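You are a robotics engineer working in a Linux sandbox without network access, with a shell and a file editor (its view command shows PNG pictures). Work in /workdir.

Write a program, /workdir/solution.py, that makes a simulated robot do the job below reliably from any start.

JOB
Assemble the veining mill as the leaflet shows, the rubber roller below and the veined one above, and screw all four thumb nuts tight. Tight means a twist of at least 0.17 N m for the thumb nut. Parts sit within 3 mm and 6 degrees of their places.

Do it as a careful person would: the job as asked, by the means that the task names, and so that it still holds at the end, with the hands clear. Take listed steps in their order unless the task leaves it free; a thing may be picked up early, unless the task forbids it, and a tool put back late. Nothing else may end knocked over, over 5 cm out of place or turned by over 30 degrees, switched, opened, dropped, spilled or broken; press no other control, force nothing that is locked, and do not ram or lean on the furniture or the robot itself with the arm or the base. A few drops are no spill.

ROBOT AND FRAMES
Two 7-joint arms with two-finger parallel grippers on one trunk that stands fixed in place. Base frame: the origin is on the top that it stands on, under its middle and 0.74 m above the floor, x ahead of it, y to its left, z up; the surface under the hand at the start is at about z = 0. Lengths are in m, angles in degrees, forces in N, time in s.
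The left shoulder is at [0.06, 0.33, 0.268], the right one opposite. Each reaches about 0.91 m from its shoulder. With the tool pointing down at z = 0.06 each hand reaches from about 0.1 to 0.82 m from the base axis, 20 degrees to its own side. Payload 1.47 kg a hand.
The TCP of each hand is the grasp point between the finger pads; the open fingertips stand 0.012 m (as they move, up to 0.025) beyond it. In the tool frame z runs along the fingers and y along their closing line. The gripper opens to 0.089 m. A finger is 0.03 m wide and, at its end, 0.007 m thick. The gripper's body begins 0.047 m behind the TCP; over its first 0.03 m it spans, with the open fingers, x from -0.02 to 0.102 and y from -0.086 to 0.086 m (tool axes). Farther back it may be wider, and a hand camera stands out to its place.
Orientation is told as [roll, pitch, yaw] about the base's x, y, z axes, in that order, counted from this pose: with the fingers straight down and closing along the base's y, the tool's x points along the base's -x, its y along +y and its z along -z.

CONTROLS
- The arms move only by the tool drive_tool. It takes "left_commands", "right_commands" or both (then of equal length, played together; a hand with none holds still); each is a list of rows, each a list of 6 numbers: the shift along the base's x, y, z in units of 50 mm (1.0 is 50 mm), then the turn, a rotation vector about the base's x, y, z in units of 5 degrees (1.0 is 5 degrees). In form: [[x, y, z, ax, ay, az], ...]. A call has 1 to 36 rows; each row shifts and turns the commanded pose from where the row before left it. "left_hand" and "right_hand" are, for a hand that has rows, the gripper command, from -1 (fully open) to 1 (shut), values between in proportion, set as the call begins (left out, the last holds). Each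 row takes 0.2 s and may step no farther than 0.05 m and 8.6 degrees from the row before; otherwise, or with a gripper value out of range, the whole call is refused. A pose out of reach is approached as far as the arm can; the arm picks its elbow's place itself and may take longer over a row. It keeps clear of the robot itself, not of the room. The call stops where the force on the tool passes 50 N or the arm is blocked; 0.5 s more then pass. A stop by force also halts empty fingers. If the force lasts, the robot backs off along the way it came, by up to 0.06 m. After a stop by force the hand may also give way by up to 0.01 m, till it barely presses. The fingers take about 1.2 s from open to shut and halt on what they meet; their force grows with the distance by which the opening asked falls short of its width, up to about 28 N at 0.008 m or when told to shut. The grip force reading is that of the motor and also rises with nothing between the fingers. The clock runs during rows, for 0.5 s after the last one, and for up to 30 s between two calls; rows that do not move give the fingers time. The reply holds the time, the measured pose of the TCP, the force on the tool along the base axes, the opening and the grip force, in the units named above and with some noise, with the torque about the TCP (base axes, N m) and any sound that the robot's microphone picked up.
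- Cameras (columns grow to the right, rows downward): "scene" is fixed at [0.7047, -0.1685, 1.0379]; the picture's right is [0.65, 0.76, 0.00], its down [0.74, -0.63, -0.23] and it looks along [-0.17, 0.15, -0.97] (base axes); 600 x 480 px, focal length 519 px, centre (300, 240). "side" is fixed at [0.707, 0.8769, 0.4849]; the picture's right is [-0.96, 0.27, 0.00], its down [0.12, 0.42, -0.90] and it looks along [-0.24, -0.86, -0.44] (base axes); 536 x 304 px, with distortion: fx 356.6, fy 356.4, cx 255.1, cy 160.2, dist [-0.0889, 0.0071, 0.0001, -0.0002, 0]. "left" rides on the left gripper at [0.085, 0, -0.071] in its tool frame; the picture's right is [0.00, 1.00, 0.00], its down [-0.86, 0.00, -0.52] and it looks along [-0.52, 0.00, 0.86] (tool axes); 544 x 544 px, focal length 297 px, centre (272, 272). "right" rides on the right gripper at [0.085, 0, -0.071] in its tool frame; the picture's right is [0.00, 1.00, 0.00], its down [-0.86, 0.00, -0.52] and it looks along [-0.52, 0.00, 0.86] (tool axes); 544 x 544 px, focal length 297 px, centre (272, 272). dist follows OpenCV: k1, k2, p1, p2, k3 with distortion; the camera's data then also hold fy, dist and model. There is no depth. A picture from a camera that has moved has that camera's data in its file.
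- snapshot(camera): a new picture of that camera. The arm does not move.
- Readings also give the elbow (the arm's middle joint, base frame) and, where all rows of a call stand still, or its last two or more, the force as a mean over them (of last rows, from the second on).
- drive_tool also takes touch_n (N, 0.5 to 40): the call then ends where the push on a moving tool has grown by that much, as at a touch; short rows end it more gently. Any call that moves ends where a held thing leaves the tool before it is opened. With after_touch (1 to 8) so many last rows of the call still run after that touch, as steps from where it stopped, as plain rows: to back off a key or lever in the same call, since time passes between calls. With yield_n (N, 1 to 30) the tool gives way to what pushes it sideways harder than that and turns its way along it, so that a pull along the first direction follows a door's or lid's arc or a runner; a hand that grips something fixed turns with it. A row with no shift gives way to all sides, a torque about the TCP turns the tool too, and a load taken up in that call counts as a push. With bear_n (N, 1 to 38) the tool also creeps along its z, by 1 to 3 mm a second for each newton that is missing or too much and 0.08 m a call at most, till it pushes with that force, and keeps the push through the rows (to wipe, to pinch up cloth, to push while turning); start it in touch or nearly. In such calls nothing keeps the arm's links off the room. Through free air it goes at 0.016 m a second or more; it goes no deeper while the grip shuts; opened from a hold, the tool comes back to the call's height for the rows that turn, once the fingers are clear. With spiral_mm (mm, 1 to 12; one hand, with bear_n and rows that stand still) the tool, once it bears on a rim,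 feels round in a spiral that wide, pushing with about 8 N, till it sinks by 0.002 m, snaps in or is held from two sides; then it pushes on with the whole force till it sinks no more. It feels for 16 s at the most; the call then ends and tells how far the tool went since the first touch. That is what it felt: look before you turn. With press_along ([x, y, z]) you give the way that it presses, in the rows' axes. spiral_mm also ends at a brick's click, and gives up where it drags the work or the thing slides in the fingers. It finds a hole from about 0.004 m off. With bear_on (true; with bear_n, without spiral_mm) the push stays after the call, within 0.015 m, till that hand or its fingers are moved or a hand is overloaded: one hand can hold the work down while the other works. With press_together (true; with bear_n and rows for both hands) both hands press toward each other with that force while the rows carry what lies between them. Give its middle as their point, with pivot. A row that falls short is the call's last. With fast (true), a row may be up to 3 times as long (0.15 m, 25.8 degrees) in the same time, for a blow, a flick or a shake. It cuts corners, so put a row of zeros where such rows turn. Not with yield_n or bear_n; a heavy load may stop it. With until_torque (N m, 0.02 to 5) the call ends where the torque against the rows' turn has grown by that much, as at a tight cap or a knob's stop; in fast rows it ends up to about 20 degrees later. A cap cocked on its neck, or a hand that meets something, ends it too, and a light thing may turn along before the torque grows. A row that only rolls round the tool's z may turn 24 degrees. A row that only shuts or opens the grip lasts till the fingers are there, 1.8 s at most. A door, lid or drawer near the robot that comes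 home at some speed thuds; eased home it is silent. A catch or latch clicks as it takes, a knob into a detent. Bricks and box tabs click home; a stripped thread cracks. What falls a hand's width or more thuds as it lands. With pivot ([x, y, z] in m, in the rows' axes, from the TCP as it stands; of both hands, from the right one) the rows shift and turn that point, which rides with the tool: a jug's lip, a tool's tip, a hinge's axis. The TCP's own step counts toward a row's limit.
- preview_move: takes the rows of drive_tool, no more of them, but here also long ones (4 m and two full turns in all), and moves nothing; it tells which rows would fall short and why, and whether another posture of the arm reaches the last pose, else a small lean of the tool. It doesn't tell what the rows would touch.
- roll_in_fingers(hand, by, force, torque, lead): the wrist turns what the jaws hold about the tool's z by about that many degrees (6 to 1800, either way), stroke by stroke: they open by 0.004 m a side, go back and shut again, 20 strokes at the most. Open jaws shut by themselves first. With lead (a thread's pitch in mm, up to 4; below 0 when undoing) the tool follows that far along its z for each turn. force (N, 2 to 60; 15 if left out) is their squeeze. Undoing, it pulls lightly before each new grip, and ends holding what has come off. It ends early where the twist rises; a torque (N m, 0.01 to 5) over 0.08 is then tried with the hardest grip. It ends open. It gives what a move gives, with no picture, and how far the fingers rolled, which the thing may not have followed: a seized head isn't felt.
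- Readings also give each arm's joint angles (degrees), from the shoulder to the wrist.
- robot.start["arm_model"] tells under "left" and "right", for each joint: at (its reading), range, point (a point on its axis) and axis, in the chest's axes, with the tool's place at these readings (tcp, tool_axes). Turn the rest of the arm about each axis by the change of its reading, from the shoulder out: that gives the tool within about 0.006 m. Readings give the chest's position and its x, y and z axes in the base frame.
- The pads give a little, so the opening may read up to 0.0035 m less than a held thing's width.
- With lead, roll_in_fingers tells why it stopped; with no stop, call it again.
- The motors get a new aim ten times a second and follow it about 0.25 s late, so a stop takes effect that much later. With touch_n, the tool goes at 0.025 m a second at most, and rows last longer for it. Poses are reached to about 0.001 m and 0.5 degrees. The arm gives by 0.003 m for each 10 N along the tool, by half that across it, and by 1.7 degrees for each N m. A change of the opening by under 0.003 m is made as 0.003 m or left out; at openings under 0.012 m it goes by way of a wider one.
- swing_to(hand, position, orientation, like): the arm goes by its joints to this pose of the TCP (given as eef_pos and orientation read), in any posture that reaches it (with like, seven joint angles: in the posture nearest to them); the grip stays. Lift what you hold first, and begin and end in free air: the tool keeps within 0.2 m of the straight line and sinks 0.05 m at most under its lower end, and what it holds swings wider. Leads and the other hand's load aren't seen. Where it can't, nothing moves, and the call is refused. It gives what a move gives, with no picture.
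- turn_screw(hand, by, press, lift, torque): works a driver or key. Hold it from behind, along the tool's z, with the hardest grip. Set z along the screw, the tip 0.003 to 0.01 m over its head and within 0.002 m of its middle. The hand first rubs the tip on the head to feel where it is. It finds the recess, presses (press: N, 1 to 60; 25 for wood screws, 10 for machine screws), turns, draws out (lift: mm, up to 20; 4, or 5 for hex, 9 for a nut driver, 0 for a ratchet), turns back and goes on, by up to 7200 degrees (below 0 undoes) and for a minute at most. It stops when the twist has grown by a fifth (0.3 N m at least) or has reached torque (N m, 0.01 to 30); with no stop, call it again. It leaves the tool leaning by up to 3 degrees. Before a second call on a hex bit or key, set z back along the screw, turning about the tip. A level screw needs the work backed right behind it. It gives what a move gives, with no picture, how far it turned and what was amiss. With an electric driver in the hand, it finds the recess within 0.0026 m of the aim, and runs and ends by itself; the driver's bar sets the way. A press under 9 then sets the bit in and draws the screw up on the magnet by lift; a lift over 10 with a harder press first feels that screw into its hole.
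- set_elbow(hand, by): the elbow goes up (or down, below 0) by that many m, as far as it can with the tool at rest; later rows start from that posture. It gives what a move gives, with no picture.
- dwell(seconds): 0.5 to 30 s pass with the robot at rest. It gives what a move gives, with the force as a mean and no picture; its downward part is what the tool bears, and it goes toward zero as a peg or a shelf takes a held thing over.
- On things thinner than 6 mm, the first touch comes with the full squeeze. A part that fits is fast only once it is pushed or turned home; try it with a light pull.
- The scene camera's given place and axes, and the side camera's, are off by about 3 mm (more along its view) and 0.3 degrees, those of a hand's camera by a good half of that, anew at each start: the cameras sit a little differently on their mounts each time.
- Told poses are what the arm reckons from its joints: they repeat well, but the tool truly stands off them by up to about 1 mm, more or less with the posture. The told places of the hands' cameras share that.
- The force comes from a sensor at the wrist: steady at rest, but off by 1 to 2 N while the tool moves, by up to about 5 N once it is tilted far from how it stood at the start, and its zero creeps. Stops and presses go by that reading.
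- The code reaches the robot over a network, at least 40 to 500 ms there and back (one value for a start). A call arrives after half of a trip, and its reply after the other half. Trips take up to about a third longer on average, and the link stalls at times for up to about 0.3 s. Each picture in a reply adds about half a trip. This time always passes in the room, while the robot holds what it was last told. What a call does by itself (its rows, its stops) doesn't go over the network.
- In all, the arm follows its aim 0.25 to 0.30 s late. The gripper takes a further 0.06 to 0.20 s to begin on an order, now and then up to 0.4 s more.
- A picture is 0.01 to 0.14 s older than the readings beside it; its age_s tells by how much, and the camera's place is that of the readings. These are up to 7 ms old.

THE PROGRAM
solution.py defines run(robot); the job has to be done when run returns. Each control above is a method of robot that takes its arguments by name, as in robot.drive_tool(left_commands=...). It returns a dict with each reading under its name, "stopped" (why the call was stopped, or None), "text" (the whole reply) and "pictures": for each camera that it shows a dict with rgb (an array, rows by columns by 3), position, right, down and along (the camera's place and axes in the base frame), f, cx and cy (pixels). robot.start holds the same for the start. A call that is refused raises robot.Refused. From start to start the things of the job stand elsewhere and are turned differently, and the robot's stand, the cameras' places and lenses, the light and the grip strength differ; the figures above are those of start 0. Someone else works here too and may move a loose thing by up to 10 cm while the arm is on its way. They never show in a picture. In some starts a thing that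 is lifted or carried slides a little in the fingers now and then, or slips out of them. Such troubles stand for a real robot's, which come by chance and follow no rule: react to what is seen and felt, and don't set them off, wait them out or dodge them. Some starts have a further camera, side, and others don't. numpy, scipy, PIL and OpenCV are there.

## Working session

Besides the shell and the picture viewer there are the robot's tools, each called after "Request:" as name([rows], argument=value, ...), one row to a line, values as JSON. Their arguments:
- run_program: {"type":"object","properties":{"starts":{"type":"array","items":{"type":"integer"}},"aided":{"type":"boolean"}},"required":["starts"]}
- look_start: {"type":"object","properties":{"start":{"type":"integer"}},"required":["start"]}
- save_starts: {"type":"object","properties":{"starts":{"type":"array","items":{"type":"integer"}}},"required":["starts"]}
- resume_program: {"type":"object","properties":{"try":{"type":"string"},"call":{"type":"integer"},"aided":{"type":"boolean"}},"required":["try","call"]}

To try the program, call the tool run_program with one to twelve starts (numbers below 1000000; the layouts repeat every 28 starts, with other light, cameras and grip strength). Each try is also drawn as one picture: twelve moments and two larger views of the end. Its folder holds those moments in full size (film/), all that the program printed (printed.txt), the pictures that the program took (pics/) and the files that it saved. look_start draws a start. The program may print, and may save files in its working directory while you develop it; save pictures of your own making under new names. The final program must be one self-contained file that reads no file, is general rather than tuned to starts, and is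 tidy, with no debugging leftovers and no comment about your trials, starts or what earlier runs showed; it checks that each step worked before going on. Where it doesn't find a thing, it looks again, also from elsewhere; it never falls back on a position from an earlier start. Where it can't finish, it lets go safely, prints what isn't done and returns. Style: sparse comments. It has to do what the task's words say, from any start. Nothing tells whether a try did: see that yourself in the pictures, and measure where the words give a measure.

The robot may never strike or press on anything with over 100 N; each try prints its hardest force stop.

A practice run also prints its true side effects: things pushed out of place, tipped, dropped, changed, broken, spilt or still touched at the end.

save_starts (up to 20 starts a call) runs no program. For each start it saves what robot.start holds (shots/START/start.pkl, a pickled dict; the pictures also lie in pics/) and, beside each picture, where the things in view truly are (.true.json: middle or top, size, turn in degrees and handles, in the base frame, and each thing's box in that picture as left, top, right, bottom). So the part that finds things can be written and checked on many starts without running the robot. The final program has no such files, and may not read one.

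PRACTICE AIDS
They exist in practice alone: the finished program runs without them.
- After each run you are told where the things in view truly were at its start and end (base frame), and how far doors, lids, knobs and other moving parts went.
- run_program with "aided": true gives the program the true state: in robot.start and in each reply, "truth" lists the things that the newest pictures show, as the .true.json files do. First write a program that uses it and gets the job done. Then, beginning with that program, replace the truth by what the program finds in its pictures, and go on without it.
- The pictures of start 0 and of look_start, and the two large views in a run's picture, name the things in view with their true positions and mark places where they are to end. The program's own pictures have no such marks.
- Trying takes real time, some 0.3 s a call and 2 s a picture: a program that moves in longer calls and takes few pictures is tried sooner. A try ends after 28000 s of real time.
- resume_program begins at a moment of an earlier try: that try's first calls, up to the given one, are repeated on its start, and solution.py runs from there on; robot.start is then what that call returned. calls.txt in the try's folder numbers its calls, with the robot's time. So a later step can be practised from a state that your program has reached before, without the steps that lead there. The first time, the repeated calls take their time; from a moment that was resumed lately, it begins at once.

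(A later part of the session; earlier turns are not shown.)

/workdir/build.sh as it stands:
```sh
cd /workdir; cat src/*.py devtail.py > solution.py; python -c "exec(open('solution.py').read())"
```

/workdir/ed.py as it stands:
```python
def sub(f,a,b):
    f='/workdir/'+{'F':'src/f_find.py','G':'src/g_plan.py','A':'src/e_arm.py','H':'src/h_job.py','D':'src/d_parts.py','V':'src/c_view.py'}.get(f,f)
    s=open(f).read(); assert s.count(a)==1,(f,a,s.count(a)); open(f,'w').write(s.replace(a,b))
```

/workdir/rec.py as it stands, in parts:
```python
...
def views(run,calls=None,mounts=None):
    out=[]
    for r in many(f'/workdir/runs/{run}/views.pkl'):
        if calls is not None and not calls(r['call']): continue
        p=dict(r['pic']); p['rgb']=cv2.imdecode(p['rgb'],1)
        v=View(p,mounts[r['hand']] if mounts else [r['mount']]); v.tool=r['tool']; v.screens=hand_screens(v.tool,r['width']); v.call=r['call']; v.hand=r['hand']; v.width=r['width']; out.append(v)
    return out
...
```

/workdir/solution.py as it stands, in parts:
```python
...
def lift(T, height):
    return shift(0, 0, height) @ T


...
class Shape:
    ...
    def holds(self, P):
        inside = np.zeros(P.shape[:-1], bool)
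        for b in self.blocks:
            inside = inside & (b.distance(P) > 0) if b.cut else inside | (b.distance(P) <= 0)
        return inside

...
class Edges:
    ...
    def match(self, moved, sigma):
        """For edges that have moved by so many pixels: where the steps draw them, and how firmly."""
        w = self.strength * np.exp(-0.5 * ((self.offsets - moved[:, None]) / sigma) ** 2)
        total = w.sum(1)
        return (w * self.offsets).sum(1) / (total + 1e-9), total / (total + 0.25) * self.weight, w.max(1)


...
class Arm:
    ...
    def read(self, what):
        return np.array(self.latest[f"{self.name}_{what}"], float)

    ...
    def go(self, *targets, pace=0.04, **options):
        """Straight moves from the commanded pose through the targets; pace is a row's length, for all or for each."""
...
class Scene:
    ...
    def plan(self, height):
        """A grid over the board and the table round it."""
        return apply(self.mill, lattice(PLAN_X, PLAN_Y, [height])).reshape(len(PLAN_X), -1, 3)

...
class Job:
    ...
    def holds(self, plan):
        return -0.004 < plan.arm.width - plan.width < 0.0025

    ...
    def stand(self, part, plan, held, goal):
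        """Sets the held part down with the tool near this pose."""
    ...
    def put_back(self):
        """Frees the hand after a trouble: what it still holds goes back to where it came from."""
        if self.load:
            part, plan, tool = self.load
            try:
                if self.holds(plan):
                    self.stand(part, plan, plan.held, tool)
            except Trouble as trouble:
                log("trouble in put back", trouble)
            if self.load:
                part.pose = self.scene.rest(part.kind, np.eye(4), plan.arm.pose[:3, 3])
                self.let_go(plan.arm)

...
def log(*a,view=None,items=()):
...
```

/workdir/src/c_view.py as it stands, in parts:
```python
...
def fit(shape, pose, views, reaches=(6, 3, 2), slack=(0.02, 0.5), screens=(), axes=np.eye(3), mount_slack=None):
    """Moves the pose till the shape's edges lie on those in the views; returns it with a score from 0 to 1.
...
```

```bash
cd /workdir && cat src/a_geom.py src/b_shape.py src/c_view.py; cat dev.py tb.py; diff bak/src_041/f_find.py src/f_find.py; ls runs | tail -30
```

```text
"""Assembles the veining mill: finds the parts with the hand cameras, fits them by touch and tightens the nuts."""
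import collections
import functools
import itertools

import cv2
import numpy as np
from scipy import ndimage
from scipy.spatial import ConvexHull
from scipy.spatial.transform import Rotation

MM = 0.001
X, Y, Z = np.eye(3)


# ---------------------------------------------------------------- poses (4 x 4 matrices)

def unit(v):
    return v / (np.linalg.norm(v, axis=-1, keepdims=True) + 1e-12)


def shift(*xyz):
    T = np.eye(4)
    T[:3, 3] = np.ravel(xyz)
    return T


def lift(T, height):
    return shift(0, 0, height) @ T


def turn(axis, degrees):
    return twist(np.r_[0, 0, 0, np.asarray(axis) * np.radians(degrees)])


def twist(v):
    T = shift(v[:3])
    T[:3, :3] = cv2.Rodrigues(np.asarray(v[3:], float))[0]
    return T


def untwist(T):
    return np.r_[T[:3, 3], Rotation.from_matrix(T[:3, :3]).as_rotvec()]


def inv(T):
    U = np.eye(4)
    U[:3, :3] = T[:3, :3].T
    U[:3, 3] = -T[:3, 3] @ T[:3, :3]
    return U


def apply(T, P):
    return P @ T[:3, :3].T + T[:3, 3]


def about(point, T):
    return shift(point) @ T @ shift(-np.asarray(point))


def angle(a, b):
    return np.degrees(np.arccos(np.clip(unit(a) @ unit(b), -1, 1)))


def align(a, b):
    """The smallest turn that takes direction a to direction b."""
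    axis = np.cross(a, b)
    if np.linalg.norm(axis) < 1e-9:
        axis = np.cross(a, X if abs(a[0]) < 0.9 else Y)
    return turn(unit(axis), angle(a, b))


def heading(v):
    return np.degrees(np.arctan2(v[1], v[0]))


def apart(A, B):
    """Distance and angle between two poses."""
    d = untwist(inv(A) @ B)
    return np.linalg.norm(d[:3]), np.degrees(np.linalg.norm(d[3:]))


def between(A, B, share):
    T = twist(np.r_[0, 0, 0, untwist(B @ inv(A))[3:] * share]) @ A
    T[:3, 3] = A[:3, 3] + share * (B[:3, 3] - A[:3, 3])
    return T


# ---------------------------------------------------------------- shapes (sizes in mm)

class Block:
    """A box, or with an axis the cylinder that fills it; a size is a range or a half width."""

    def __init__(self, x, y, z, axis=None, cut=False):
        self.lo, self.hi = np.array([(-s, s) if np.isscalar(s) else s for s in (x, y, z)], float).T * MM
        self.mid, self.half = (self.lo + self.hi) / 2, (self.hi - self.lo) / 2
        self.axis, self.cut = axis, cut
        if axis is not None:
            self.along, self.u, self.v = np.roll(np.eye(3), -axis, 0)
            self.radius, self.length = self.half @ self.u, self.half @ self.along

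    def distance(self, P):
        """How far the points lie outside; below zero inside."""
        d = np.abs(P - self.mid)
        if self.axis is None:
            out = np.moveaxis(d - self.half, -1, 0)
        else:
            out = np.array([d @ self.along - self.length, np.hypot(d @ self.u, d @ self.v) - self.radius])
        return np.sqrt((np.maximum(out, 0) ** 2).sum(0)) + np.minimum(out.max(0), 0)

    def skin(self, step):
        """Points all over the surface."""
        if self.axis is None:
            P = lattice(*(np.linspace(-h, h, int(np.ceil(2 * h / step)) + 1) for h in self.half))
            return self.mid + P[(np.abs(P) >= self.half - 1e-9).any(1)]
        ring = self.ring(max(8, round(2 * np.pi * self.radius / step)))
        rings = [(self.radius, s) for s in np.linspace(-self.length, self.length, int(np.ceil(2 * self.length / step)) + 1)]
        rings += [(r, s * self.length) for r in np.arange(self.radius - step, 0, -step) for s in (-1, 1)]
        return np.vstack([self.mid + r * ring + s * self.along for r, s in rings])

    def ring(self, n):
        a = (np.arange(n)[:, None] + 0.5) * 2 * np.pi / n
        return np.cos(a) * self.u + np.sin(a) * self.v

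    def corners(self):
        if self.axis is None:
            return self.mid + self.half * lattice((-1, 1), (-1, 1), (-1, 1))
        return np.vstack([self.mid + self.radius * self.ring(20) + s * self.length * self.along for s in (-1, 1)])

    def edges(self, step):
        """Points and tangents wherever this block may give the shape an edge."""
        if self.axis is None:
            for a, u, v in (np.roll(np.eye(3), k, 0) for k in range(3)):
                for i, j in itertools.product((-1, 1), repeat=2):
                    yield line(self.mid + self.half * (i * u + j * v), a, self.half @ a, step)
            return
        ring = self.ring(max(10, round(2 * np.pi * self.radius / step)))
        for s in (-1, 1):
            yield self.mid + self.radius * ring + s * self.length * self.along, np.cross(self.along, ring)
            if self.cut:
                yield line(self.mid + s * self.radius * self.u, self.along, self.length, step)


def lattice(*axes):
    return np.stack(np.meshgrid(*axes, indexing="ij"), -1).reshape(-1, len(axes))


def line(mid, along, half, step):
    n = max(1, round(2 * half / step))
    return mid + ((np.arange(n)[:, None] + 0.5) * 2 / n - 1) * half * along, np.tile(along, (n, 1))


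class Shape:
    def __init__(self, blocks, step=2.0, cell=0.5):
        self.blocks, self.step, self.cell = blocks, step * MM, cell * MM
        self.solids = [b for b in blocks if not b.cut]
        self.hull = np.vstack([b.corners() for b in self.solids])
        self.lo, self.hi = np.min([b.lo for b in self.solids], 0), np.max([b.hi for b in self.solids], 0)
        self.mid, self.reach = (self.lo + self.hi) / 2, np.linalg.norm(self.hi - self.lo) / 2
        self.grid = None
        skin = np.vstack([b.skin(max(2 * self.step, self.reach / 12)) for b in self.solids])
        self.skin = skin[self.holds(skin - 0.002 * (skin - self.mid))]
        P, T = (np.vstack(a) for a in zip(*(e for b in blocks for e in b.edges(self.step))))
        u = unit(np.cross(T, np.eye(3)[np.abs(T).argmin(1)]))
        a = (np.arange(16)[:, None, None] + 0.5) * np.pi / 8
        round_about = np.cos(a) * u + np.sin(a) * np.cross(T, u)
        free = ~self.holds(P + 0.2 * MM * round_about)
        count = free.sum(0)
        crease = (np.abs(count - 12) <= 1) | (np.abs(count - 4) <= 1)
        self.points, self.tangents, self.convex = P[crease], T[crease], count[crease] > 8
        self.outward = unit((round_about * free[..., None]).sum(0))[crease]

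    def holds(self, P):
        inside = np.zeros(P.shape[:-1], bool)
        for b in self.blocks:
            inside = inside & (b.distance(P) > 0) if b.cut else inside | (b.distance(P) <= 0)
        return inside

    def distance(self, P):
        return np.min([b.distance(P) for b in self.solids], 0)

    def hides(self, P, eye):
        """Whether the shape lies between these points and the eye."""
        if self.grid is None:
            axes = [np.arange(a - 0.5 * self.cell, b + 1.5 * self.cell, self.cell) for a, b in zip(self.lo, self.hi)]
            self.grid = self.holds(lattice(*axes)).reshape([len(a) for a in axes])
        way = unit(eye - P).astype(np.float32)
        steps = np.cumsum(np.minimum(1.2 ** np.arange(60), 0.07 * self.reach / self.cell)).astype(np.float32)
        steps = steps[steps < 2 * self.reach / self.cell]
        at = ((P - self.lo) / self.cell + 1).astype(np.float32)
        index = [np.clip((at[:, k, None] + way[:, k, None] * steps).astype(int), 0, n - 1)
                 for k, n in enumerate(self.grid.shape)]
        return self.grid[tuple(index)].any(1)

    def outline(self, eye):
        """The edges seen from the eye: points, tangents, outward normals and which of them are contours."""
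        sight = unit(eye - self.points)
        facing = (sight * self.outward).sum(1)
        aside = np.abs((sight * np.cross(self.tangents, self.outward)).sum(1))
        seen = np.where(self.convex, facing + aside > 0.02, facing - aside > 0.15)
        found = [(self.points[seen], self.tangents[seen], self.outward[seen], (facing < aside)[seen])]
        for b in self.solids:
            if b.axis is not None:
                d = (eye - b.mid) * (1 - b.along)
                c = min(1.0, b.radius / np.linalg.norm(d))
                for s in (-1, 1):
                    n = c * unit(d) + s * np.sqrt(1 - c * c) * np.cross(b.along, unit(d))
                    P, T = line(b.mid + b.radius * n, b.along, b.length, self.step)
                    found.append((P, T, np.tile(n, (len(P), 1)), np.ones(len(P), bool)))
        P, T, N, contour = (np.concatenate(a) for a in zip(*found))
        seen = ~self.hides(P + N * self.cell, eye)
        return P[seen], T[seen], N[seen], contour[seen]


# ---------------------------------------------------------------- pictures and edge fitting

class View:
    """A picture with its camera. mount is a one-item list: the hand camera's measured offset from its told place."""

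    def __init__(self, picture, mount, screens=()):
        self.rgb, self.f = np.ascontiguousarray(picture["rgb"]), picture["f"]
        self.centre = np.array([picture["cx"], picture["cy"]]) - 0.5
        if "dist" in picture:
            K = np.array([[self.f, 0, self.centre[0]], [0, picture.get("fy", self.f), self.centre[1]], [0, 0, 1]])
            self.rgb = cv2.undistort(self.rgb, K, np.array(picture["dist"], float), None, K * [[1], [self.f / K[1, 1]], [1]])
            self.centre[1] *= self.f / K[1, 1]
        self.told = shift(picture["position"])
        axes = np.array([picture[k] for k in ("right", "down", "along")]).T
        self.told[:3, :3] = Rotation.from_matrix(axes).as_matrix()
        self.mount, self.screens = mount, list(screens)
        self.size = np.array(self.rgb.shape[1::-1])
        logs = np.log(cv2.GaussianBlur(self.rgb.astype(np.float32), (0, 0), 0.6) + 25)
        self.tones = cv2.transform(logs, np.array([[0.3, 0.5, 0.2], [0.7, -0.7, 0], [0.35, 0.35, -0.7]], np.float32))

    @property
    def pose(self):
        return self.told @ self.mount[0]

    @property
    def eye(self):
        return self.pose[:3, 3]

    def project(self, P):
        C = apply(inv(self.pose), P)
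        return self.centre + self.f * C[..., :2] / np.maximum(C[..., 2:], 1e-3)

    def rays(self, uv):
        d = (np.asarray(uv) - self.centre) / self.f
        return np.concatenate([d, np.ones(d.shape[:-1] + (1,))], -1) @ self.pose[:3, :3].T

    def ground(self, uv, z):
        d = self.rays(uv)
        return self.eye + d * ((z - self.eye[2]) / np.minimum(d[..., 2:], -1e-3))

    def sees(self, P, screens=(), border=4):
        """Whether the points are in the picture and behind none of the screens, each a pose and a block."""
        uv = self.project(P)
        seen = ((uv > border) & (uv < self.size - 1 - border)).all(-1)
        screens = self.screens + list(screens)
        if not screens or not seen.any():
            return seen
        poses, mid, half = (np.array(a) for a in zip(*((T, b.mid, b.half) for T, b in screens)))
        eye, start = (np.einsum("k...i,kij->k...j", Q - poses[:, None, :3, 3], poses[:, :3, :3]) - mid[:, None]
                      for Q in (self.eye[None], P.mean(0, keepdims=True)))
        near = crosses(start, eye, half[:, None] + np.linalg.norm(P - P.mean(0), axis=1).max())[:, 0]
        for k in np.flatnonzero(near):
            seen &= ~crosses(apply(inv(poses[k]), P) - mid[k], eye[k], half[k])
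        return seen


def crosses(start, end, half):
    """Whether lines pass through a box about the origin."""
    way = end - start + 1e-12
    a, b = (-half - start) / way, (half - start) / way
    enter, leave = np.minimum(a, b).max(-1), np.maximum(a, b).min(-1)
    return (enter < leave) & (enter < 1) & (leave > 0.004)


def sample(image, uv):
    uv = uv.astype(np.float32)
    return cv2.remap(image, uv[..., 0], uv[..., 1], cv2.INTER_LINEAR, borderMode=cv2.BORDER_REPLICATE)


class Edges:
    """The brightness and colour steps that a view shows across the edges of a shape at a pose."""

    def __init__(self, view, shape, pose, reach, screens=()):
        P, T, N, contour = shape.outline(apply(inv(pose), view.eye))
        P, T, N = apply(pose, P), T @ pose[:3, :3].T, N @ pose[:3, :3].T
        plane = np.cross(T, unit(P - view.eye))
        keep = view.sees(P, screens) & (np.linalg.norm(plane, axis=1) > 0.25)
        self.count = keep.sum()
        if not self.count:
            return
        P, N, plane = P[keep], N[keep], plane[keep]
        self.weight = np.linalg.norm(plane, axis=1) * np.where(contour[keep], 1.0, 0.6)
        self.points, self.contour = P, contour[keep]
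        plane *= np.where((plane * N).sum(1, keepdims=True) < 0, -1, 1)
        camera = view.pose
        C, local = apply(inv(camera), P), plane @ camera[:3, :3]
        self.uv, self.normal = view.project(P), unit(local[:, :2])
        local *= (view.f / C[:, 2] / np.linalg.norm(local[:, :2], axis=1))[:, None]
        pull = local @ camera[:3, :3].T
        self.by_pose = np.hstack([pull, np.cross(P - apply(pose, shape.mid), pull)])
        self.by_mount = -np.hstack([local, np.cross(C, local)])
        offsets = np.arange(-2 * reach - 3, 2 * reach + 4) / 2
        uv = self.uv[:, None] + offsets[:, None] * self.normal[:, None]
        side = self.normal[:, None, ::-1] * (1, -1) * 1.2
        rows = [sample(view.tones, uv + s * side) for s in (-1, 0, 1)]
        mean = sum(rows) / 3
        step = np.linalg.norm(mean[:, 2:] - mean[:, :-2], axis=2)
        askew = np.linalg.norm(rows[2] - rows[0], axis=2)[:, 1:-1] / 2.4
        before, here, after = step[:, :-2], step[:, 1:-1], step[:, 2:]
        peak = (here > before) & (here >= after)
        self.offsets = offsets[2:-2] + 0.25 * np.where(peak, (after - before) / (2 * here - before - after + 1e-9), 0)
        clean = np.maximum(here - 1.2 * askew[:, 1:-1], 0)
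        self.strength = peak * clean ** 2 / (clean ** 2 + 0.035 ** 2) * (0.6 + 0.4 * clean / (clean + 0.1))

    def match(self, moved, sigma):
        """For edges that have moved by so many pixels: where the steps draw them, and how firmly."""
        w = self.strength * np.exp(-0.5 * ((self.offsets - moved[:, None]) / sigma) ** 2)
        total = w.sum(1)
        return (w * self.offsets).sum(1) / (total + 1e-9), total / (total + 0.25) * self.weight, w.max(1)


def fit(shape, pose, views, reaches=(6, 3, 2), slack=(0.02, 0.5), screens=(), axes=np.eye(3), mount_slack=None):
    """Moves the pose till the shape's edges lie on those in the views; returns it with a score from 0 to 1.

    slack says how far the pose may be off (m and rad, in all or along each of the axes).
    With mount_slack the camera's offset on the hand is measured as well.
    """
    slack = np.r_[slack[0] * np.ones(3), slack[1] * np.ones(3)]
    if mount_slack:
        slack = np.r_[slack, np.repeat(mount_slack, 3)]
    gone, doubt = np.zeros(len(slack)), np.diag(slack ** -2)
    for k in (slice(0, 3), slice(3, 6)):
        doubt[k, k] = axes @ doubt[k, k] @ axes.T
    for reach in reaches:
        sets = [e for e in (Edges(v, shape, pose, reach, screens) for v in views) if e.count]
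        if sum(e.count for e in sets) < 8:
            return pose, 0.0
        if mount_slack:
            gone[6:] = untwist(views[0].mount[0])
        slopes = [np.hstack([e.by_pose, e.by_mount])[:, :len(slack)] for e in sets]
        J, step = np.vstack(slopes), np.zeros(len(slack))
        for sigma in np.maximum(reach * np.array([0.6, 0.5, 0.4, 0.33, 0.3]), 0.6):
            aim, w, _ = (np.concatenate(a) for a in zip(*(e.match(s @ step, sigma) for e, s in zip(sets, slopes))))
            w = w / (2 * sigma) ** 2
            step = np.linalg.solve(J.T @ (J * w[:, None]) + doubt, J.T @ (w * aim) - doubt @ gone)
        gone += step
        pose = about(apply(pose, shape.mid), twist(step[:6])) @ pose
        if mount_slack:
            views[0].mount[0] = views[0].mount[0] @ twist(step[6:])
    return pose, support(sets, np.concatenate([e.match(s @ step, 0.9)[2] for e, s in zip(sets, slopes)]))


def support(sets, matches):
    """The mean of how well the edges match in all, and of how well they do in the worst direction."""
    weights, across = np.concatenate([e.weight for e in sets]), unit(np.vstack([e.by_pose[:, :3] for e in sets]))
    mean, spare = np.average(matches, weights=weights), 0.01 * weights.sum() * np.eye(3)
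    found, wanted = (across.T @ (across * w[:, None]) for w in (weights * matches, weights))
    return (mean + np.linalg.eigvals(np.linalg.solve(wanted + spare, found + mean * spare)).real.min()) / 2
import glob,json,pickle,time,sys,os
for f in sorted(glob.glob('/workdir/src/*.py')): exec(compile(open(f).read(),f,'exec'))
np.set_printoptions(precision=4,suppress=True,linewidth=170)
def loadpic(path):
    c=json.load(open(path.replace('.png','.json')))
    c['rgb']=cv2.imread(path)[:,:,::-1].copy(); return c
def overlay(v,items,size=400,pad=1.25,screens=(),dots=True):
    uv=np.vstack([v.project(apply(T,s.hull)) for s,T in items]); c=(uv.min(0)+uv.max(0))/2; h=max((uv.max(0)-uv.min(0)).max()/2*pad,15)
    k=size/(2*h); M=np.array([[k,0,size/2-k*c[0]],[0,k,size/2-k*c[1]]])
    im=cv2.warpAffine(v.rgb[:,:,::-1].copy(),M,(size,size),flags=cv2.INTER_CUBIC)
    for s,T in items:
        P,_,_,con=s.outline(apply(inv(T),v.eye)); P=apply(T,P); ok=v.sees(P,screens)
        if dots:
          for q,cn in zip(v.project(P[ok])*k+M[:,2],con[ok]): cv2.circle(im,(int(q[0]*8),int(q[1]*8)),8,(255,0,255) if cn else (0,255,0),-1,cv2.LINE_AA,3)
    return im
def sheet(ims,cols,name='v/a.png'):
    ims=list(ims)
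    while len(ims)%cols: ims.append(ims[0]*0)
    cv2.imwrite('/workdir/'+name,np.vstack([np.hstack(ims[i:i+cols]) for i in range(0,len(ims),cols)]))
def fit_dims(make,dims,pose,views,free=None,it=4,slack=(0.02,0.5),mount=None,screens=()):
    dims=dict(dims); free=free or list(dims)
    for k in range(it):
        sh=make(**dims); reach=[4,3,2,2,2,2][k]
        pose,sc=fit(sh,pose,views,(reach,2),slack,screens,mount)
        others=[make(**{**dims,n:dims[n]+1e-5}) for n in free]
        for o in others: o.grid=sh.grid
        Js=[];E=[]
        for v in views:
            e=Edges(v,sh,pose,reach,screens)
            if not e.count: continue
            cols=[]
            for o in others:
                P=apply(pose,o.outline(apply(inv(pose),v.eye))[0])
                j=((e.points[:,None]-P[None])**2).sum(2).argmin(1); d=P[j]-e.points; d[np.linalg.norm(d,axis=1)>1e-6]=0
                cols.append((d*e.by_pose[:,:3]).sum(1)/1e-5)
            Js.append(np.hstack([e.by_pose,e.by_mount*(mount is not None),np.array(cols).T])); E.append(e)
        J=np.vstack(Js); sl=np.r_[slack[0]*np.ones(3),slack[1]*np.ones(3),np.repeat(mount or (1e-6,1e-6),3),np.ones(len(free))*2]; st=np.zeros(len(sl))
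        for sigma in (reach*.6,reach*.5,reach*.4,reach*.3):
            aim,w,_=(np.concatenate(a) for a in zip(*(e.match(s@st,sigma) for e,s in zip(E,Js))))
            st=np.linalg.solve(J.T@(J*w[:,None])+np.diag(sl**-2.),J.T@(w*aim))
        pose=about(apply(pose,sh.mid),twist(st[:6]))@pose
        if mount: views[0].mount[0]=views[0].mount[0]@twist(st[6:12])
        for n,d in zip(free,st[12:]): dims[n]+=d
    print({k:round(float(v),2) for k,v in dims.items()},round(sc,3),pose[:3,3],Rotation.from_matrix(pose[:3,:3]).as_euler('xyz',degrees=True).round(2))
    return make(**dims),pose
def joint(make,dims,groups,free=None,reaches=(4,3,2,2),slack=(0.02,0.5),mount=(0.003,0.005),viewslack=None,quiet=False):
    """groups: list of [pose, views]; each group has its own pose, mounts are shared by identity; dims shared"""
    dims=dict(dims); free=list(dims) if free is None else free
    mounts=[]
    for g in groups:
        for v in g[1]:
            if not any(v.mount is m for m in mounts): mounts.append(v.mount)
    nd,ng,nm=len(free),len(groups),len(mounts); n=nd+6*ng+6*nm
    sl=np.r_[np.ones(nd)*2,np.tile(np.r_[slack[0]*np.ones(3),slack[1]*np.ones(3)],ng),np.tile(np.repeat(mount or (1e-7,1e-7),3),nm)]
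    for reach in reaches:
        sh=make(**dims); others=[make(**{**dims,k:dims[k]+1e-5}) for k in free]
        sh.hides(np.zeros((1,3)),np.ones(3))
        for o in others: o.grid=sh.grid
        E=[]
        for gi,(pose,views) in enumerate(groups):
            for v in views:
                e=Edges(v,sh,pose,reach)
                if not e.count: continue
                cols=[]; eye=apply(inv(pose),v.eye); loc=apply(inv(pose),e.points)
                from scipy.spatial import cKDTree
                for o in others:
                    P=o.points if not any(b.axis is not None for b in o.solids) else o.outline(eye)[0]
                    d=P[cKDTree(P).query(loc)[1]]-loc; d[np.linalg.norm(d,axis=1)>1e-6]=0
                    cols.append(((d@pose[:3,:3].T)*e.by_pose[:,:3]).sum(1)/1e-5)
                mi=[v.mount is m for m in mounts].index(True)
                idx=np.r_[np.arange(nd),nd+6*gi+np.arange(6),nd+6*ng+6*mi+np.arange(6)]
                E.append((e,np.hstack([np.array(cols).T.reshape(e.count,-1),e.by_pose,e.by_mount]),idx))
        gone=np.zeros(n)
        if mount: gone[nd+6*ng:]=np.concatenate([untwist(m[0]) for m in mounts])
        st=np.zeros(n)
        for sigma in np.maximum(reach*np.array([.6,.5,.4,.33,.3]),0.6):
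            H=np.diag(sl**-2.); b=-gone/sl**2
            for e,J,idx in E:
                aim,w,_=e.match(J@st[idx],sigma); w=w/(2*sigma)**2
                H[np.ix_(idx,idx)]+=J.T@(J*w[:,None]); b[idx]+=J.T@(w*aim)
            st=np.linalg.solve(H,b)
        sc=np.mean(np.concatenate([e.match(J@st[idx],0.9)[2] for e,J,idx in E]))
        for k,d in zip(free,st): dims[k]+=d
        for gi,g in enumerate(groups): g[0]=about(apply(g[0],sh.mid),twist(st[nd+6*gi:][:6]))@g[0]
        if mount:
            for mi,m in enumerate(mounts): m[0]=m[0]@twist(st[nd+6*ng+6*mi:][:6])
    print({k:round(float(v),2) for k,v in dims.items()},round(sc,3))
    return make(**dims),dims
def pp(T): return np.r_[T[:3,3]*1e3,Rotation.from_matrix(T[:3,:3]).as_euler('xyz',degrees=True)].round(2)
exec(open("/workdir/rec.py").read())
import re
def log(*a,**k): pass
def cases():
    out=[]
    for d in sorted(glob.glob('runs/03[256]_*')+glob.glob('runs/04[1-9]_*')):
        for l in open(d+'/log.txt'):
            r=re.match(r' *(\d+) +\S+ inspect ([a-z ]+) \[(.*)\] (\d+) (\S+)',l)
            if r and int(r[4])>50 and float(r[5])>0.3: out.append((d[5:],int(r[1]),KINDS[r[2]],np.array(r[3].split(),float),int(r[4]),float(r[5])))
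    return out
def load(c):
    R,call,kind,centre,tilt,score=c
    st=[s for s in states(R) if s['calls']<=call]
    st=st[-1] if st else states(R)[0]; sc=scene_of(st)
    sc.parts=[p for p in sc.parts if p.seated or p.kind is not kind and np.linalg.norm(p.centre-centre)>0.02]
    return sc,views(R,lambda k:call-12<k<=call)[-3:]
if __name__=='__main__':
    C=cases(); tot=[]
    for i,c in enumerate(C):
        sc,V=load(c); kind,centre=c[2:4]; res=[]; t=time.time()
        for k in range(3):
            p=sc.search(kind,centre+0.33*kind.shape.reach*turn(Z,k*120+20)[:3,0],V)
            res.append(p.score if np.linalg.norm(p.centre-centre)<0.003 and abs(p.tilt-c[4])<10 else -p.score)
        print(c[0],c[1],kind.name,c[4],c[5],np.round(res,2),f'{(time.time()-t)/3:.1f}s',flush=True); tot+=res
    print('TOTAL',sys.argv[2:],np.mean(np.array(tot)>0.25))
203,204c203,211
<     def search(self, kind, place, views, thorough):
<         """The best fit of a part near this place: upright, or if thorough also leaning, lying or further off."""
---
>     def search(self, kind, place, views):
>         """The best fit of a part near this place, whichever way it stands or lies."""
>         part = self.match(kind, place, views, True)
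>         if 0.03 < part.score < 0.5 and np.linalg.norm((part.centre - place)[:2]) > 0.002:
>             return max(part, self.match(kind, part.centre, views, True), key=lambda p: p.score)
>         return part
> 
>     def match(self, kind, place, views, thorough):
>         """The best fit of a part at this place: upright, or if thorough also leaning, lying or further off."""
208c215,217
<         reach = int(np.clip(views[0].f * 0.2 * kind.shape.reach / np.linalg.norm(views[0].eye - place), 4, 9))
---
>         size = views[0].f * kind.shape.reach / np.linalg.norm(views[0].eye - place)
>         reach = int(np.clip(0.32 * size, 4, 20) if thorough else np.clip(0.2 * size, 4, 9))
>         reaches = (reach, reach // 2 + 1, reach // 4 + 1)[:2 + (reach > 9)]
216c225
<         tries = [fit(kind.rough, pose, views[:3], (reach, reach // 2 + 1), ((0.01, 0.01, 0.003), 0.25), screens) for pose in seeds]
---
>         tries = [fit(kind.rough, pose, views[:3], reaches, ((0.01, 0.01, 0.003), 0.25), screens) for pose in seeds]
218,220c227,229
<         size = kind.shape.hi - kind.shape.lo
<         if size.max() > 2 * np.median(size):
<             slides = [shift(s * MM * np.eye(3)[size.argmax()]) for s in (-24, -16, -8, 8, 16, 24)]
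---
>         sides = kind.shape.hi - kind.shape.lo
>         if sides.max() > 2 * np.median(sides):
>             slides = [shift(s * MM * np.eye(3)[sides.argmax()]) for s in (-24, -16, -8, 8, 16, 24)]
222c231
<             tries += [fit(kind.rough, pose @ S, views[:3], (reach, 3), (0.01, 0.25), screens) for pose, _ in tries[:4] for S in slides]
---
>             tries += [fit(kind.rough, pose @ S, views[:3], (min(reach, 9), 3), (0.01, 0.25), screens) for pose, _ in tries[:4] for S in slides]
257c266
<                 found.append(self.search(kind, place, views, False))
---
>                 found.append(self.match(kind, place, views, False))
260c269
<                 found[k] = max(part, self.search(kind, place, views, True), key=lambda p: p.score)
---
>                 found[k] = max(part, self.search(kind, place, views), key=lambda p: p.score)
035_start116
035_start117
035_start118
035_start120
035_start121
035_start124
035_start125
036_start112
036_start124
036_start126
036_start127
036_start128
036_start132
036_start137
036_start138
037_start126
038_start126
039_start126
040_start126
041_start124
042_start140
042_start141
042_start142
042_start143
042_start144
042_start145
042_start146
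042_start147
042_start148
042_start149
```

```bash
cd /workdir && sed -i "s#sorted(glob.glob('/workdir/src/\*.py'))#sorted(glob.glob(os.environ.get('SRC','/workdir/src')+'/*.py'))#" dev.py && export OMP_NUM_THREADS=1 && (SRC=/workdir/bak/src_041 python ev.py 042_start142 042_start144 042_start148 > o1.txt 2>&1 & python ev.py 042_start142 042_start144 042_start148 > o2.txt 2>&1; wait); echo OLD; cat o1.txt; echo NEW; cat o2.txt; for s in 142 144 148; do grep -E "found (spring|yoke|top|middle)" runs/042_start$s/log.txt | head -8; done
```

```text
OLD
042_start142 truth 16:  | spring pad [0.63 0.25] s0.54 t5 11mm | bottom bearing [0.51 0.29] s0.34 t1 1mm | yoke bar [0.6  0.41] s0.52 t30 6mm | yoke bar [0.33 0.18] s0.38 t13 2mm 53s
042_start144 truth 16:  | middle bearing [0.64 0.29] s0.42 t21 4mm | top bearing [0.53 0.45] s0.64 t24 12mm | bottom bearing [0.52 0.32] s0.33 t0 1mm 50s
042_start148 truth 16:  | spring pad [0.54 0.05] s0.45 t2 4mm 33s
NEW
042_start142 truth 16:  | spring pad [0.63 0.25] s0.54 t5 11mm | bottom bearing [0.51 0.29] s0.34 t1 1mm | yoke bar [0.6  0.41] s0.53 t30 6mm | yoke bar [0.33 0.18] s0.38 t13 2mm 85s
042_start144 truth 16:  | middle bearing [0.64 0.29] s0.42 t21 4mm | top bearing [0.53 0.45] s0.64 t24 12mm | bottom bearing [0.52 0.32] s0.33 t0 1mm 72s
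042_start148 truth 16:  | spring pad [0.54 0.05] s0.45 t2 4mm 36s
  69  105.1 found middle bearing [0.4038 0.2671 0.03  ] 0 0.52 True 
  69  105.1 found middle bearing [0.4282 0.2092 0.03  ] 0 0.52 True 
  69  105.1 found spring pad [0.5144 0.4196 0.0145] 0 0.58 True 
  69  105.1 found spring pad [0.6261 0.2531 0.006 ] 5 0.54 False 
  69  105.1 found top bearing [0.2979 0.3879 0.02  ] 0 0.43 True 
  69  105.1 found top bearing [0.4304 0.16   0.02  ] 0 0.43 True 
  69  105.1 found yoke bar [0.5978 0.4032 0.0207] 30 0.55 False 
  69  105.1 found yoke bar [0.3349 0.1818 0.014 ] 13 0.41 False 
  69   92.6 found middle bearing [0.3256 0.1978 0.03  ] 0 0.57 True 
  69   92.6 found middle bearing [0.6394 0.2898 0.0213] 21 0.39 False 
  69   92.6 found spring pad [0.6249 0.1656 0.0145] 0 0.67 True 
  69   92.6 found spring pad [0.2697 0.3791 0.0087] 84 0.65 False 
  69   92.6 found top bearing [0.5339 0.4504 0.0051] 24 0.64 False 
  69   92.6 found top bearing [0.4308 0.2357 0.02  ] 0 0.59 True 
  69   92.6 found yoke bar [0.3983 0.4237 0.0135] 0 0.53 True 
  69   92.6 found yoke bar [0.3169 0.2649 0.0135] 0 0.45 True 
  81  101.6 found middle bearing [0.632  0.3185 0.03  ] 0 0.67 True 
  81  101.6 found middle bearing [0.536  0.3785 0.03  ] 0 0.62 True 
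  81  101.6 found spring pad [0.451  0.3774 0.0145] 0 0.79 True 
  81  101.6 found spring pad [0.5363 0.0499 0.0145] 0 0.75 True 
  81  101.6 found top bearing [0.3538 0.1833 0.02  ] 0 0.59 True 
  81  101.6 found top bearing [0.2941 0.3704 0.02  ] 0 0.56 True 
  81  101.6 found yoke bar [0.6071 0.4045 0.0135] 0 0.6 True 
  81  101.6 found yoke bar [0.3889 0.3523 0.0135] 0 0.54 True 
```

```bash
cd /workdir && for d in runs/029_* runs/042_*; do echo $d $(stat -c %w $d | cut -c12-19) $(stat -c %y $d/log.txt | cut -c12-19) $(tail -1 $d/log.txt | cut -c1-60); done; python -c "import pyflakes" ; python -c "import pycodestyle"; ls runs/042_start140 | head -20; grep -c . runs/029_start1/calls.txt
```

```text
runs/029_start1 09:36:41 10:33:00 889 1989.2 END [] 173.243156877
runs/029_start106 09:36:35 10:33:38 750 1887.3 END [] 123.124781935
runs/029_start63 09:36:40 10:26:48 696 1642.5 END [] 140.755082512
runs/029_start95 09:36:41 10:38:34 938 2114.1 END [] 133.615414197
runs/042_start140 16:28:58 17:02:41 861 1760.5 END [] 344.417126666
runs/042_start141 16:29:06 16:59:31 750 1651.4 END [] 185.074047499
runs/042_start142 16:29:03 16:56:48 727 1406.2 END [] 143.092429998
runs/042_start143 16:28:39 16:50:12 591 1054.7 END [] 108.238600223
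runs/042_start144 16:29:23 16:54:52 685 1210.3 END [] 155.564367401
runs/042_start145 16:28:36 16:51:45 576 1164.7 END [] 118.527076562
runs/042_start146 16:28:39 16:47:21 515 902.0 END [] 92.786540518
runs/042_start147 16:28:58 16:57:39 745 1405.4 END [] 254.58684287
runs/042_start148 16:29:22 16:52:31 644 1094.8 END [] 122.902110909
runs/042_start149 16:28:36 16:51:52 631 1124.6 END [] 168.668355739
calls.txt
film
film.png
log.txt
o001.jpg
o002.jpg
o003.jpg
o004.jpg
o005.jpg
o006.jpg
o007.jpg
o008.jpg
o009.jpg
o010.jpg
o011.jpg
o012.jpg
o013.jpg
o014.jpg
o015.jpg
o016.jpg
889
Traceback (most recent call last):
  File "<string>", line 1, in <module>
    import pyflakes
ModuleNotFoundError: No module named 'pyflakes'
Traceback (most recent call last):
  File "<string>", line 1, in <module>
    import pycodestyle
ModuleNotFoundError: No module named 'pycodestyle'
```

```bash
cd /workdir && python - <<'E'
from ed import sub
sub('H','''            try:
                if self.holds(plan):
                    self.stand(part, plan, plan.held, tool)
            except Trouble as trouble:
                log("trouble in put back", trouble)
''','''            with contextlib.suppress(Trouble, self.robot.Refused):
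                if self.holds(plan):
                    self.stand(part, plan, plan.held, tool)
''')
sub('src/a_geom.py','import collections\n','import collections\nimport contextlib\n')
E
cat > final.py <<'E'
import glob,re,ast
s=''.join(open(f).read() for f in sorted(glob.glob('/workdir/src/*.py')))
s=''.join(l for l in s.splitlines(True) if not re.match(r'\s*log\(',l))
t=ast.parse(s); open('/workdir/solution.py','w').write(s)
names=[n.id for n in ast.walk(t) if isinstance(n,ast.Name) and isinstance(n.ctx,ast.Load)]+[n.attr for n in ast.walk(t) if isinstance(n,ast.Attribute) and isinstance(n.ctx,ast.Load)]
for n in ast.walk(t):
    if isinstance(n,(ast.FunctionDef,ast.ClassDef)) and n.name not in names and not n.name.startswith('__') and n.name!='run': print('unused def',n.name)
    if isinstance(n,ast.Attribute) and isinstance(n.ctx,ast.Store) and n.attr not in names: print('unused attr',n.attr,n.lineno)
    if isinstance(n,ast.FunctionDef):
        st={m.id for m in ast.walk(n) if isinstance(m,ast.Name) and isinstance(m.ctx,ast.Store)}|{a.arg for a in n.args.args}
        ld={m.id for m in ast.walk(n) if isinstance(m,ast.Name) and isinstance(m.ctx,ast.Load)}
        if st-ld-{'_','self'}: print('unused local',n.name,st-ld)
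for n in t.body:
    if isinstance(n,ast.Assign):
        for m in ast.walk(n):
            if isinstance(m,ast.Name) and isinstance(m.ctx,ast.Store) and m.id not in names: print('unused global',m.id)
print('long',[i+1 for i,l in enumerate(s.split('\n')) if len(l)>140], 'lines',s.count('\n'), 'log' , re.findall(r'\b(?:pp|log)\(',s.replace('np.log(','')))
exec(s)
E
python final.py; sh build.sh; tail -3 solution.py
```

```text
unused local stand {'_', 'stopped'}
unused local feed {'_', 'stopped'}
long [453, 902] lines 1789 log []
    try: main(robot)
    except SystemExit: pass
    except Exception: log(traceback.format_exc()); print(traceback.format_exc()[-300:])
```

```bash
cd /workdir && python - <<'E'
from ed import sub
sub('H','        stopped = arm.go(lift(tool, 0.006), lift(tool, -0.003), pace=(0.005, 0.0015), touch_n=4)\n        log("stand", bool(stopped),','        arm.go(lift(tool, 0.006), lift(tool, -0.003), pace=(0.005, 0.0015), touch_n=4)\n        log("stand", bool(self.latest["stopped"]),')
sub('H','                stopped = arm.go(*(lift(line, h) for h, _ in legs), pace=[step for _, step in legs], touch_n=7)\n                log("down", bool(stopped),','                arm.go(*(lift(line, h) for h, _ in legs), pace=[step for _, step in legs], touch_n=7)\n                log("down", bool(self.latest["stopped"]),')
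E
python final.py; sed -n '453p;902p' solution.py
```

```text
long [453, 902] lines 1789 log []
           on_both_posts(110), [(90, 18, 36, 0, 9), (0, 72, 9, 0, 9), (None, 9, 9, -31.5, 40.5)], depth=6.5, entry=21, fall=4, flips="xyz", sway=36)
            tries += [fit(kind.rough, pose @ S, views[:3], (min(reach, 9), 3), (0.01, 0.25), screens) for pose, _ in tries[:4] for S in slides]
```

```bash
cd /workdir && python - <<'E'
from ed import sub
sub('D','''(None, 9, 9, -31.5, 40.5)], depth=6.5,''','''(None, 9, 9, -31.5, 40.5)],
           depth=6.5,''')
sub('F','''            tries += [fit(kind.rough, pose @ S, views[:3], (min(reach, 9), 3), (0.01, 0.25), screens) for pose, _ in tries[:4] for S in slides]''','''            tries += [fit(kind.rough, pose @ S, views[:3], (min(reach, 9), 3), (0.01, 0.25), screens)
                      for pose, _ in tries[:4] for S in slides]''')
E
python final.py; sh build.sh; cp -r src bak/src_043
```

```text
long [] lines 1791 log []
```

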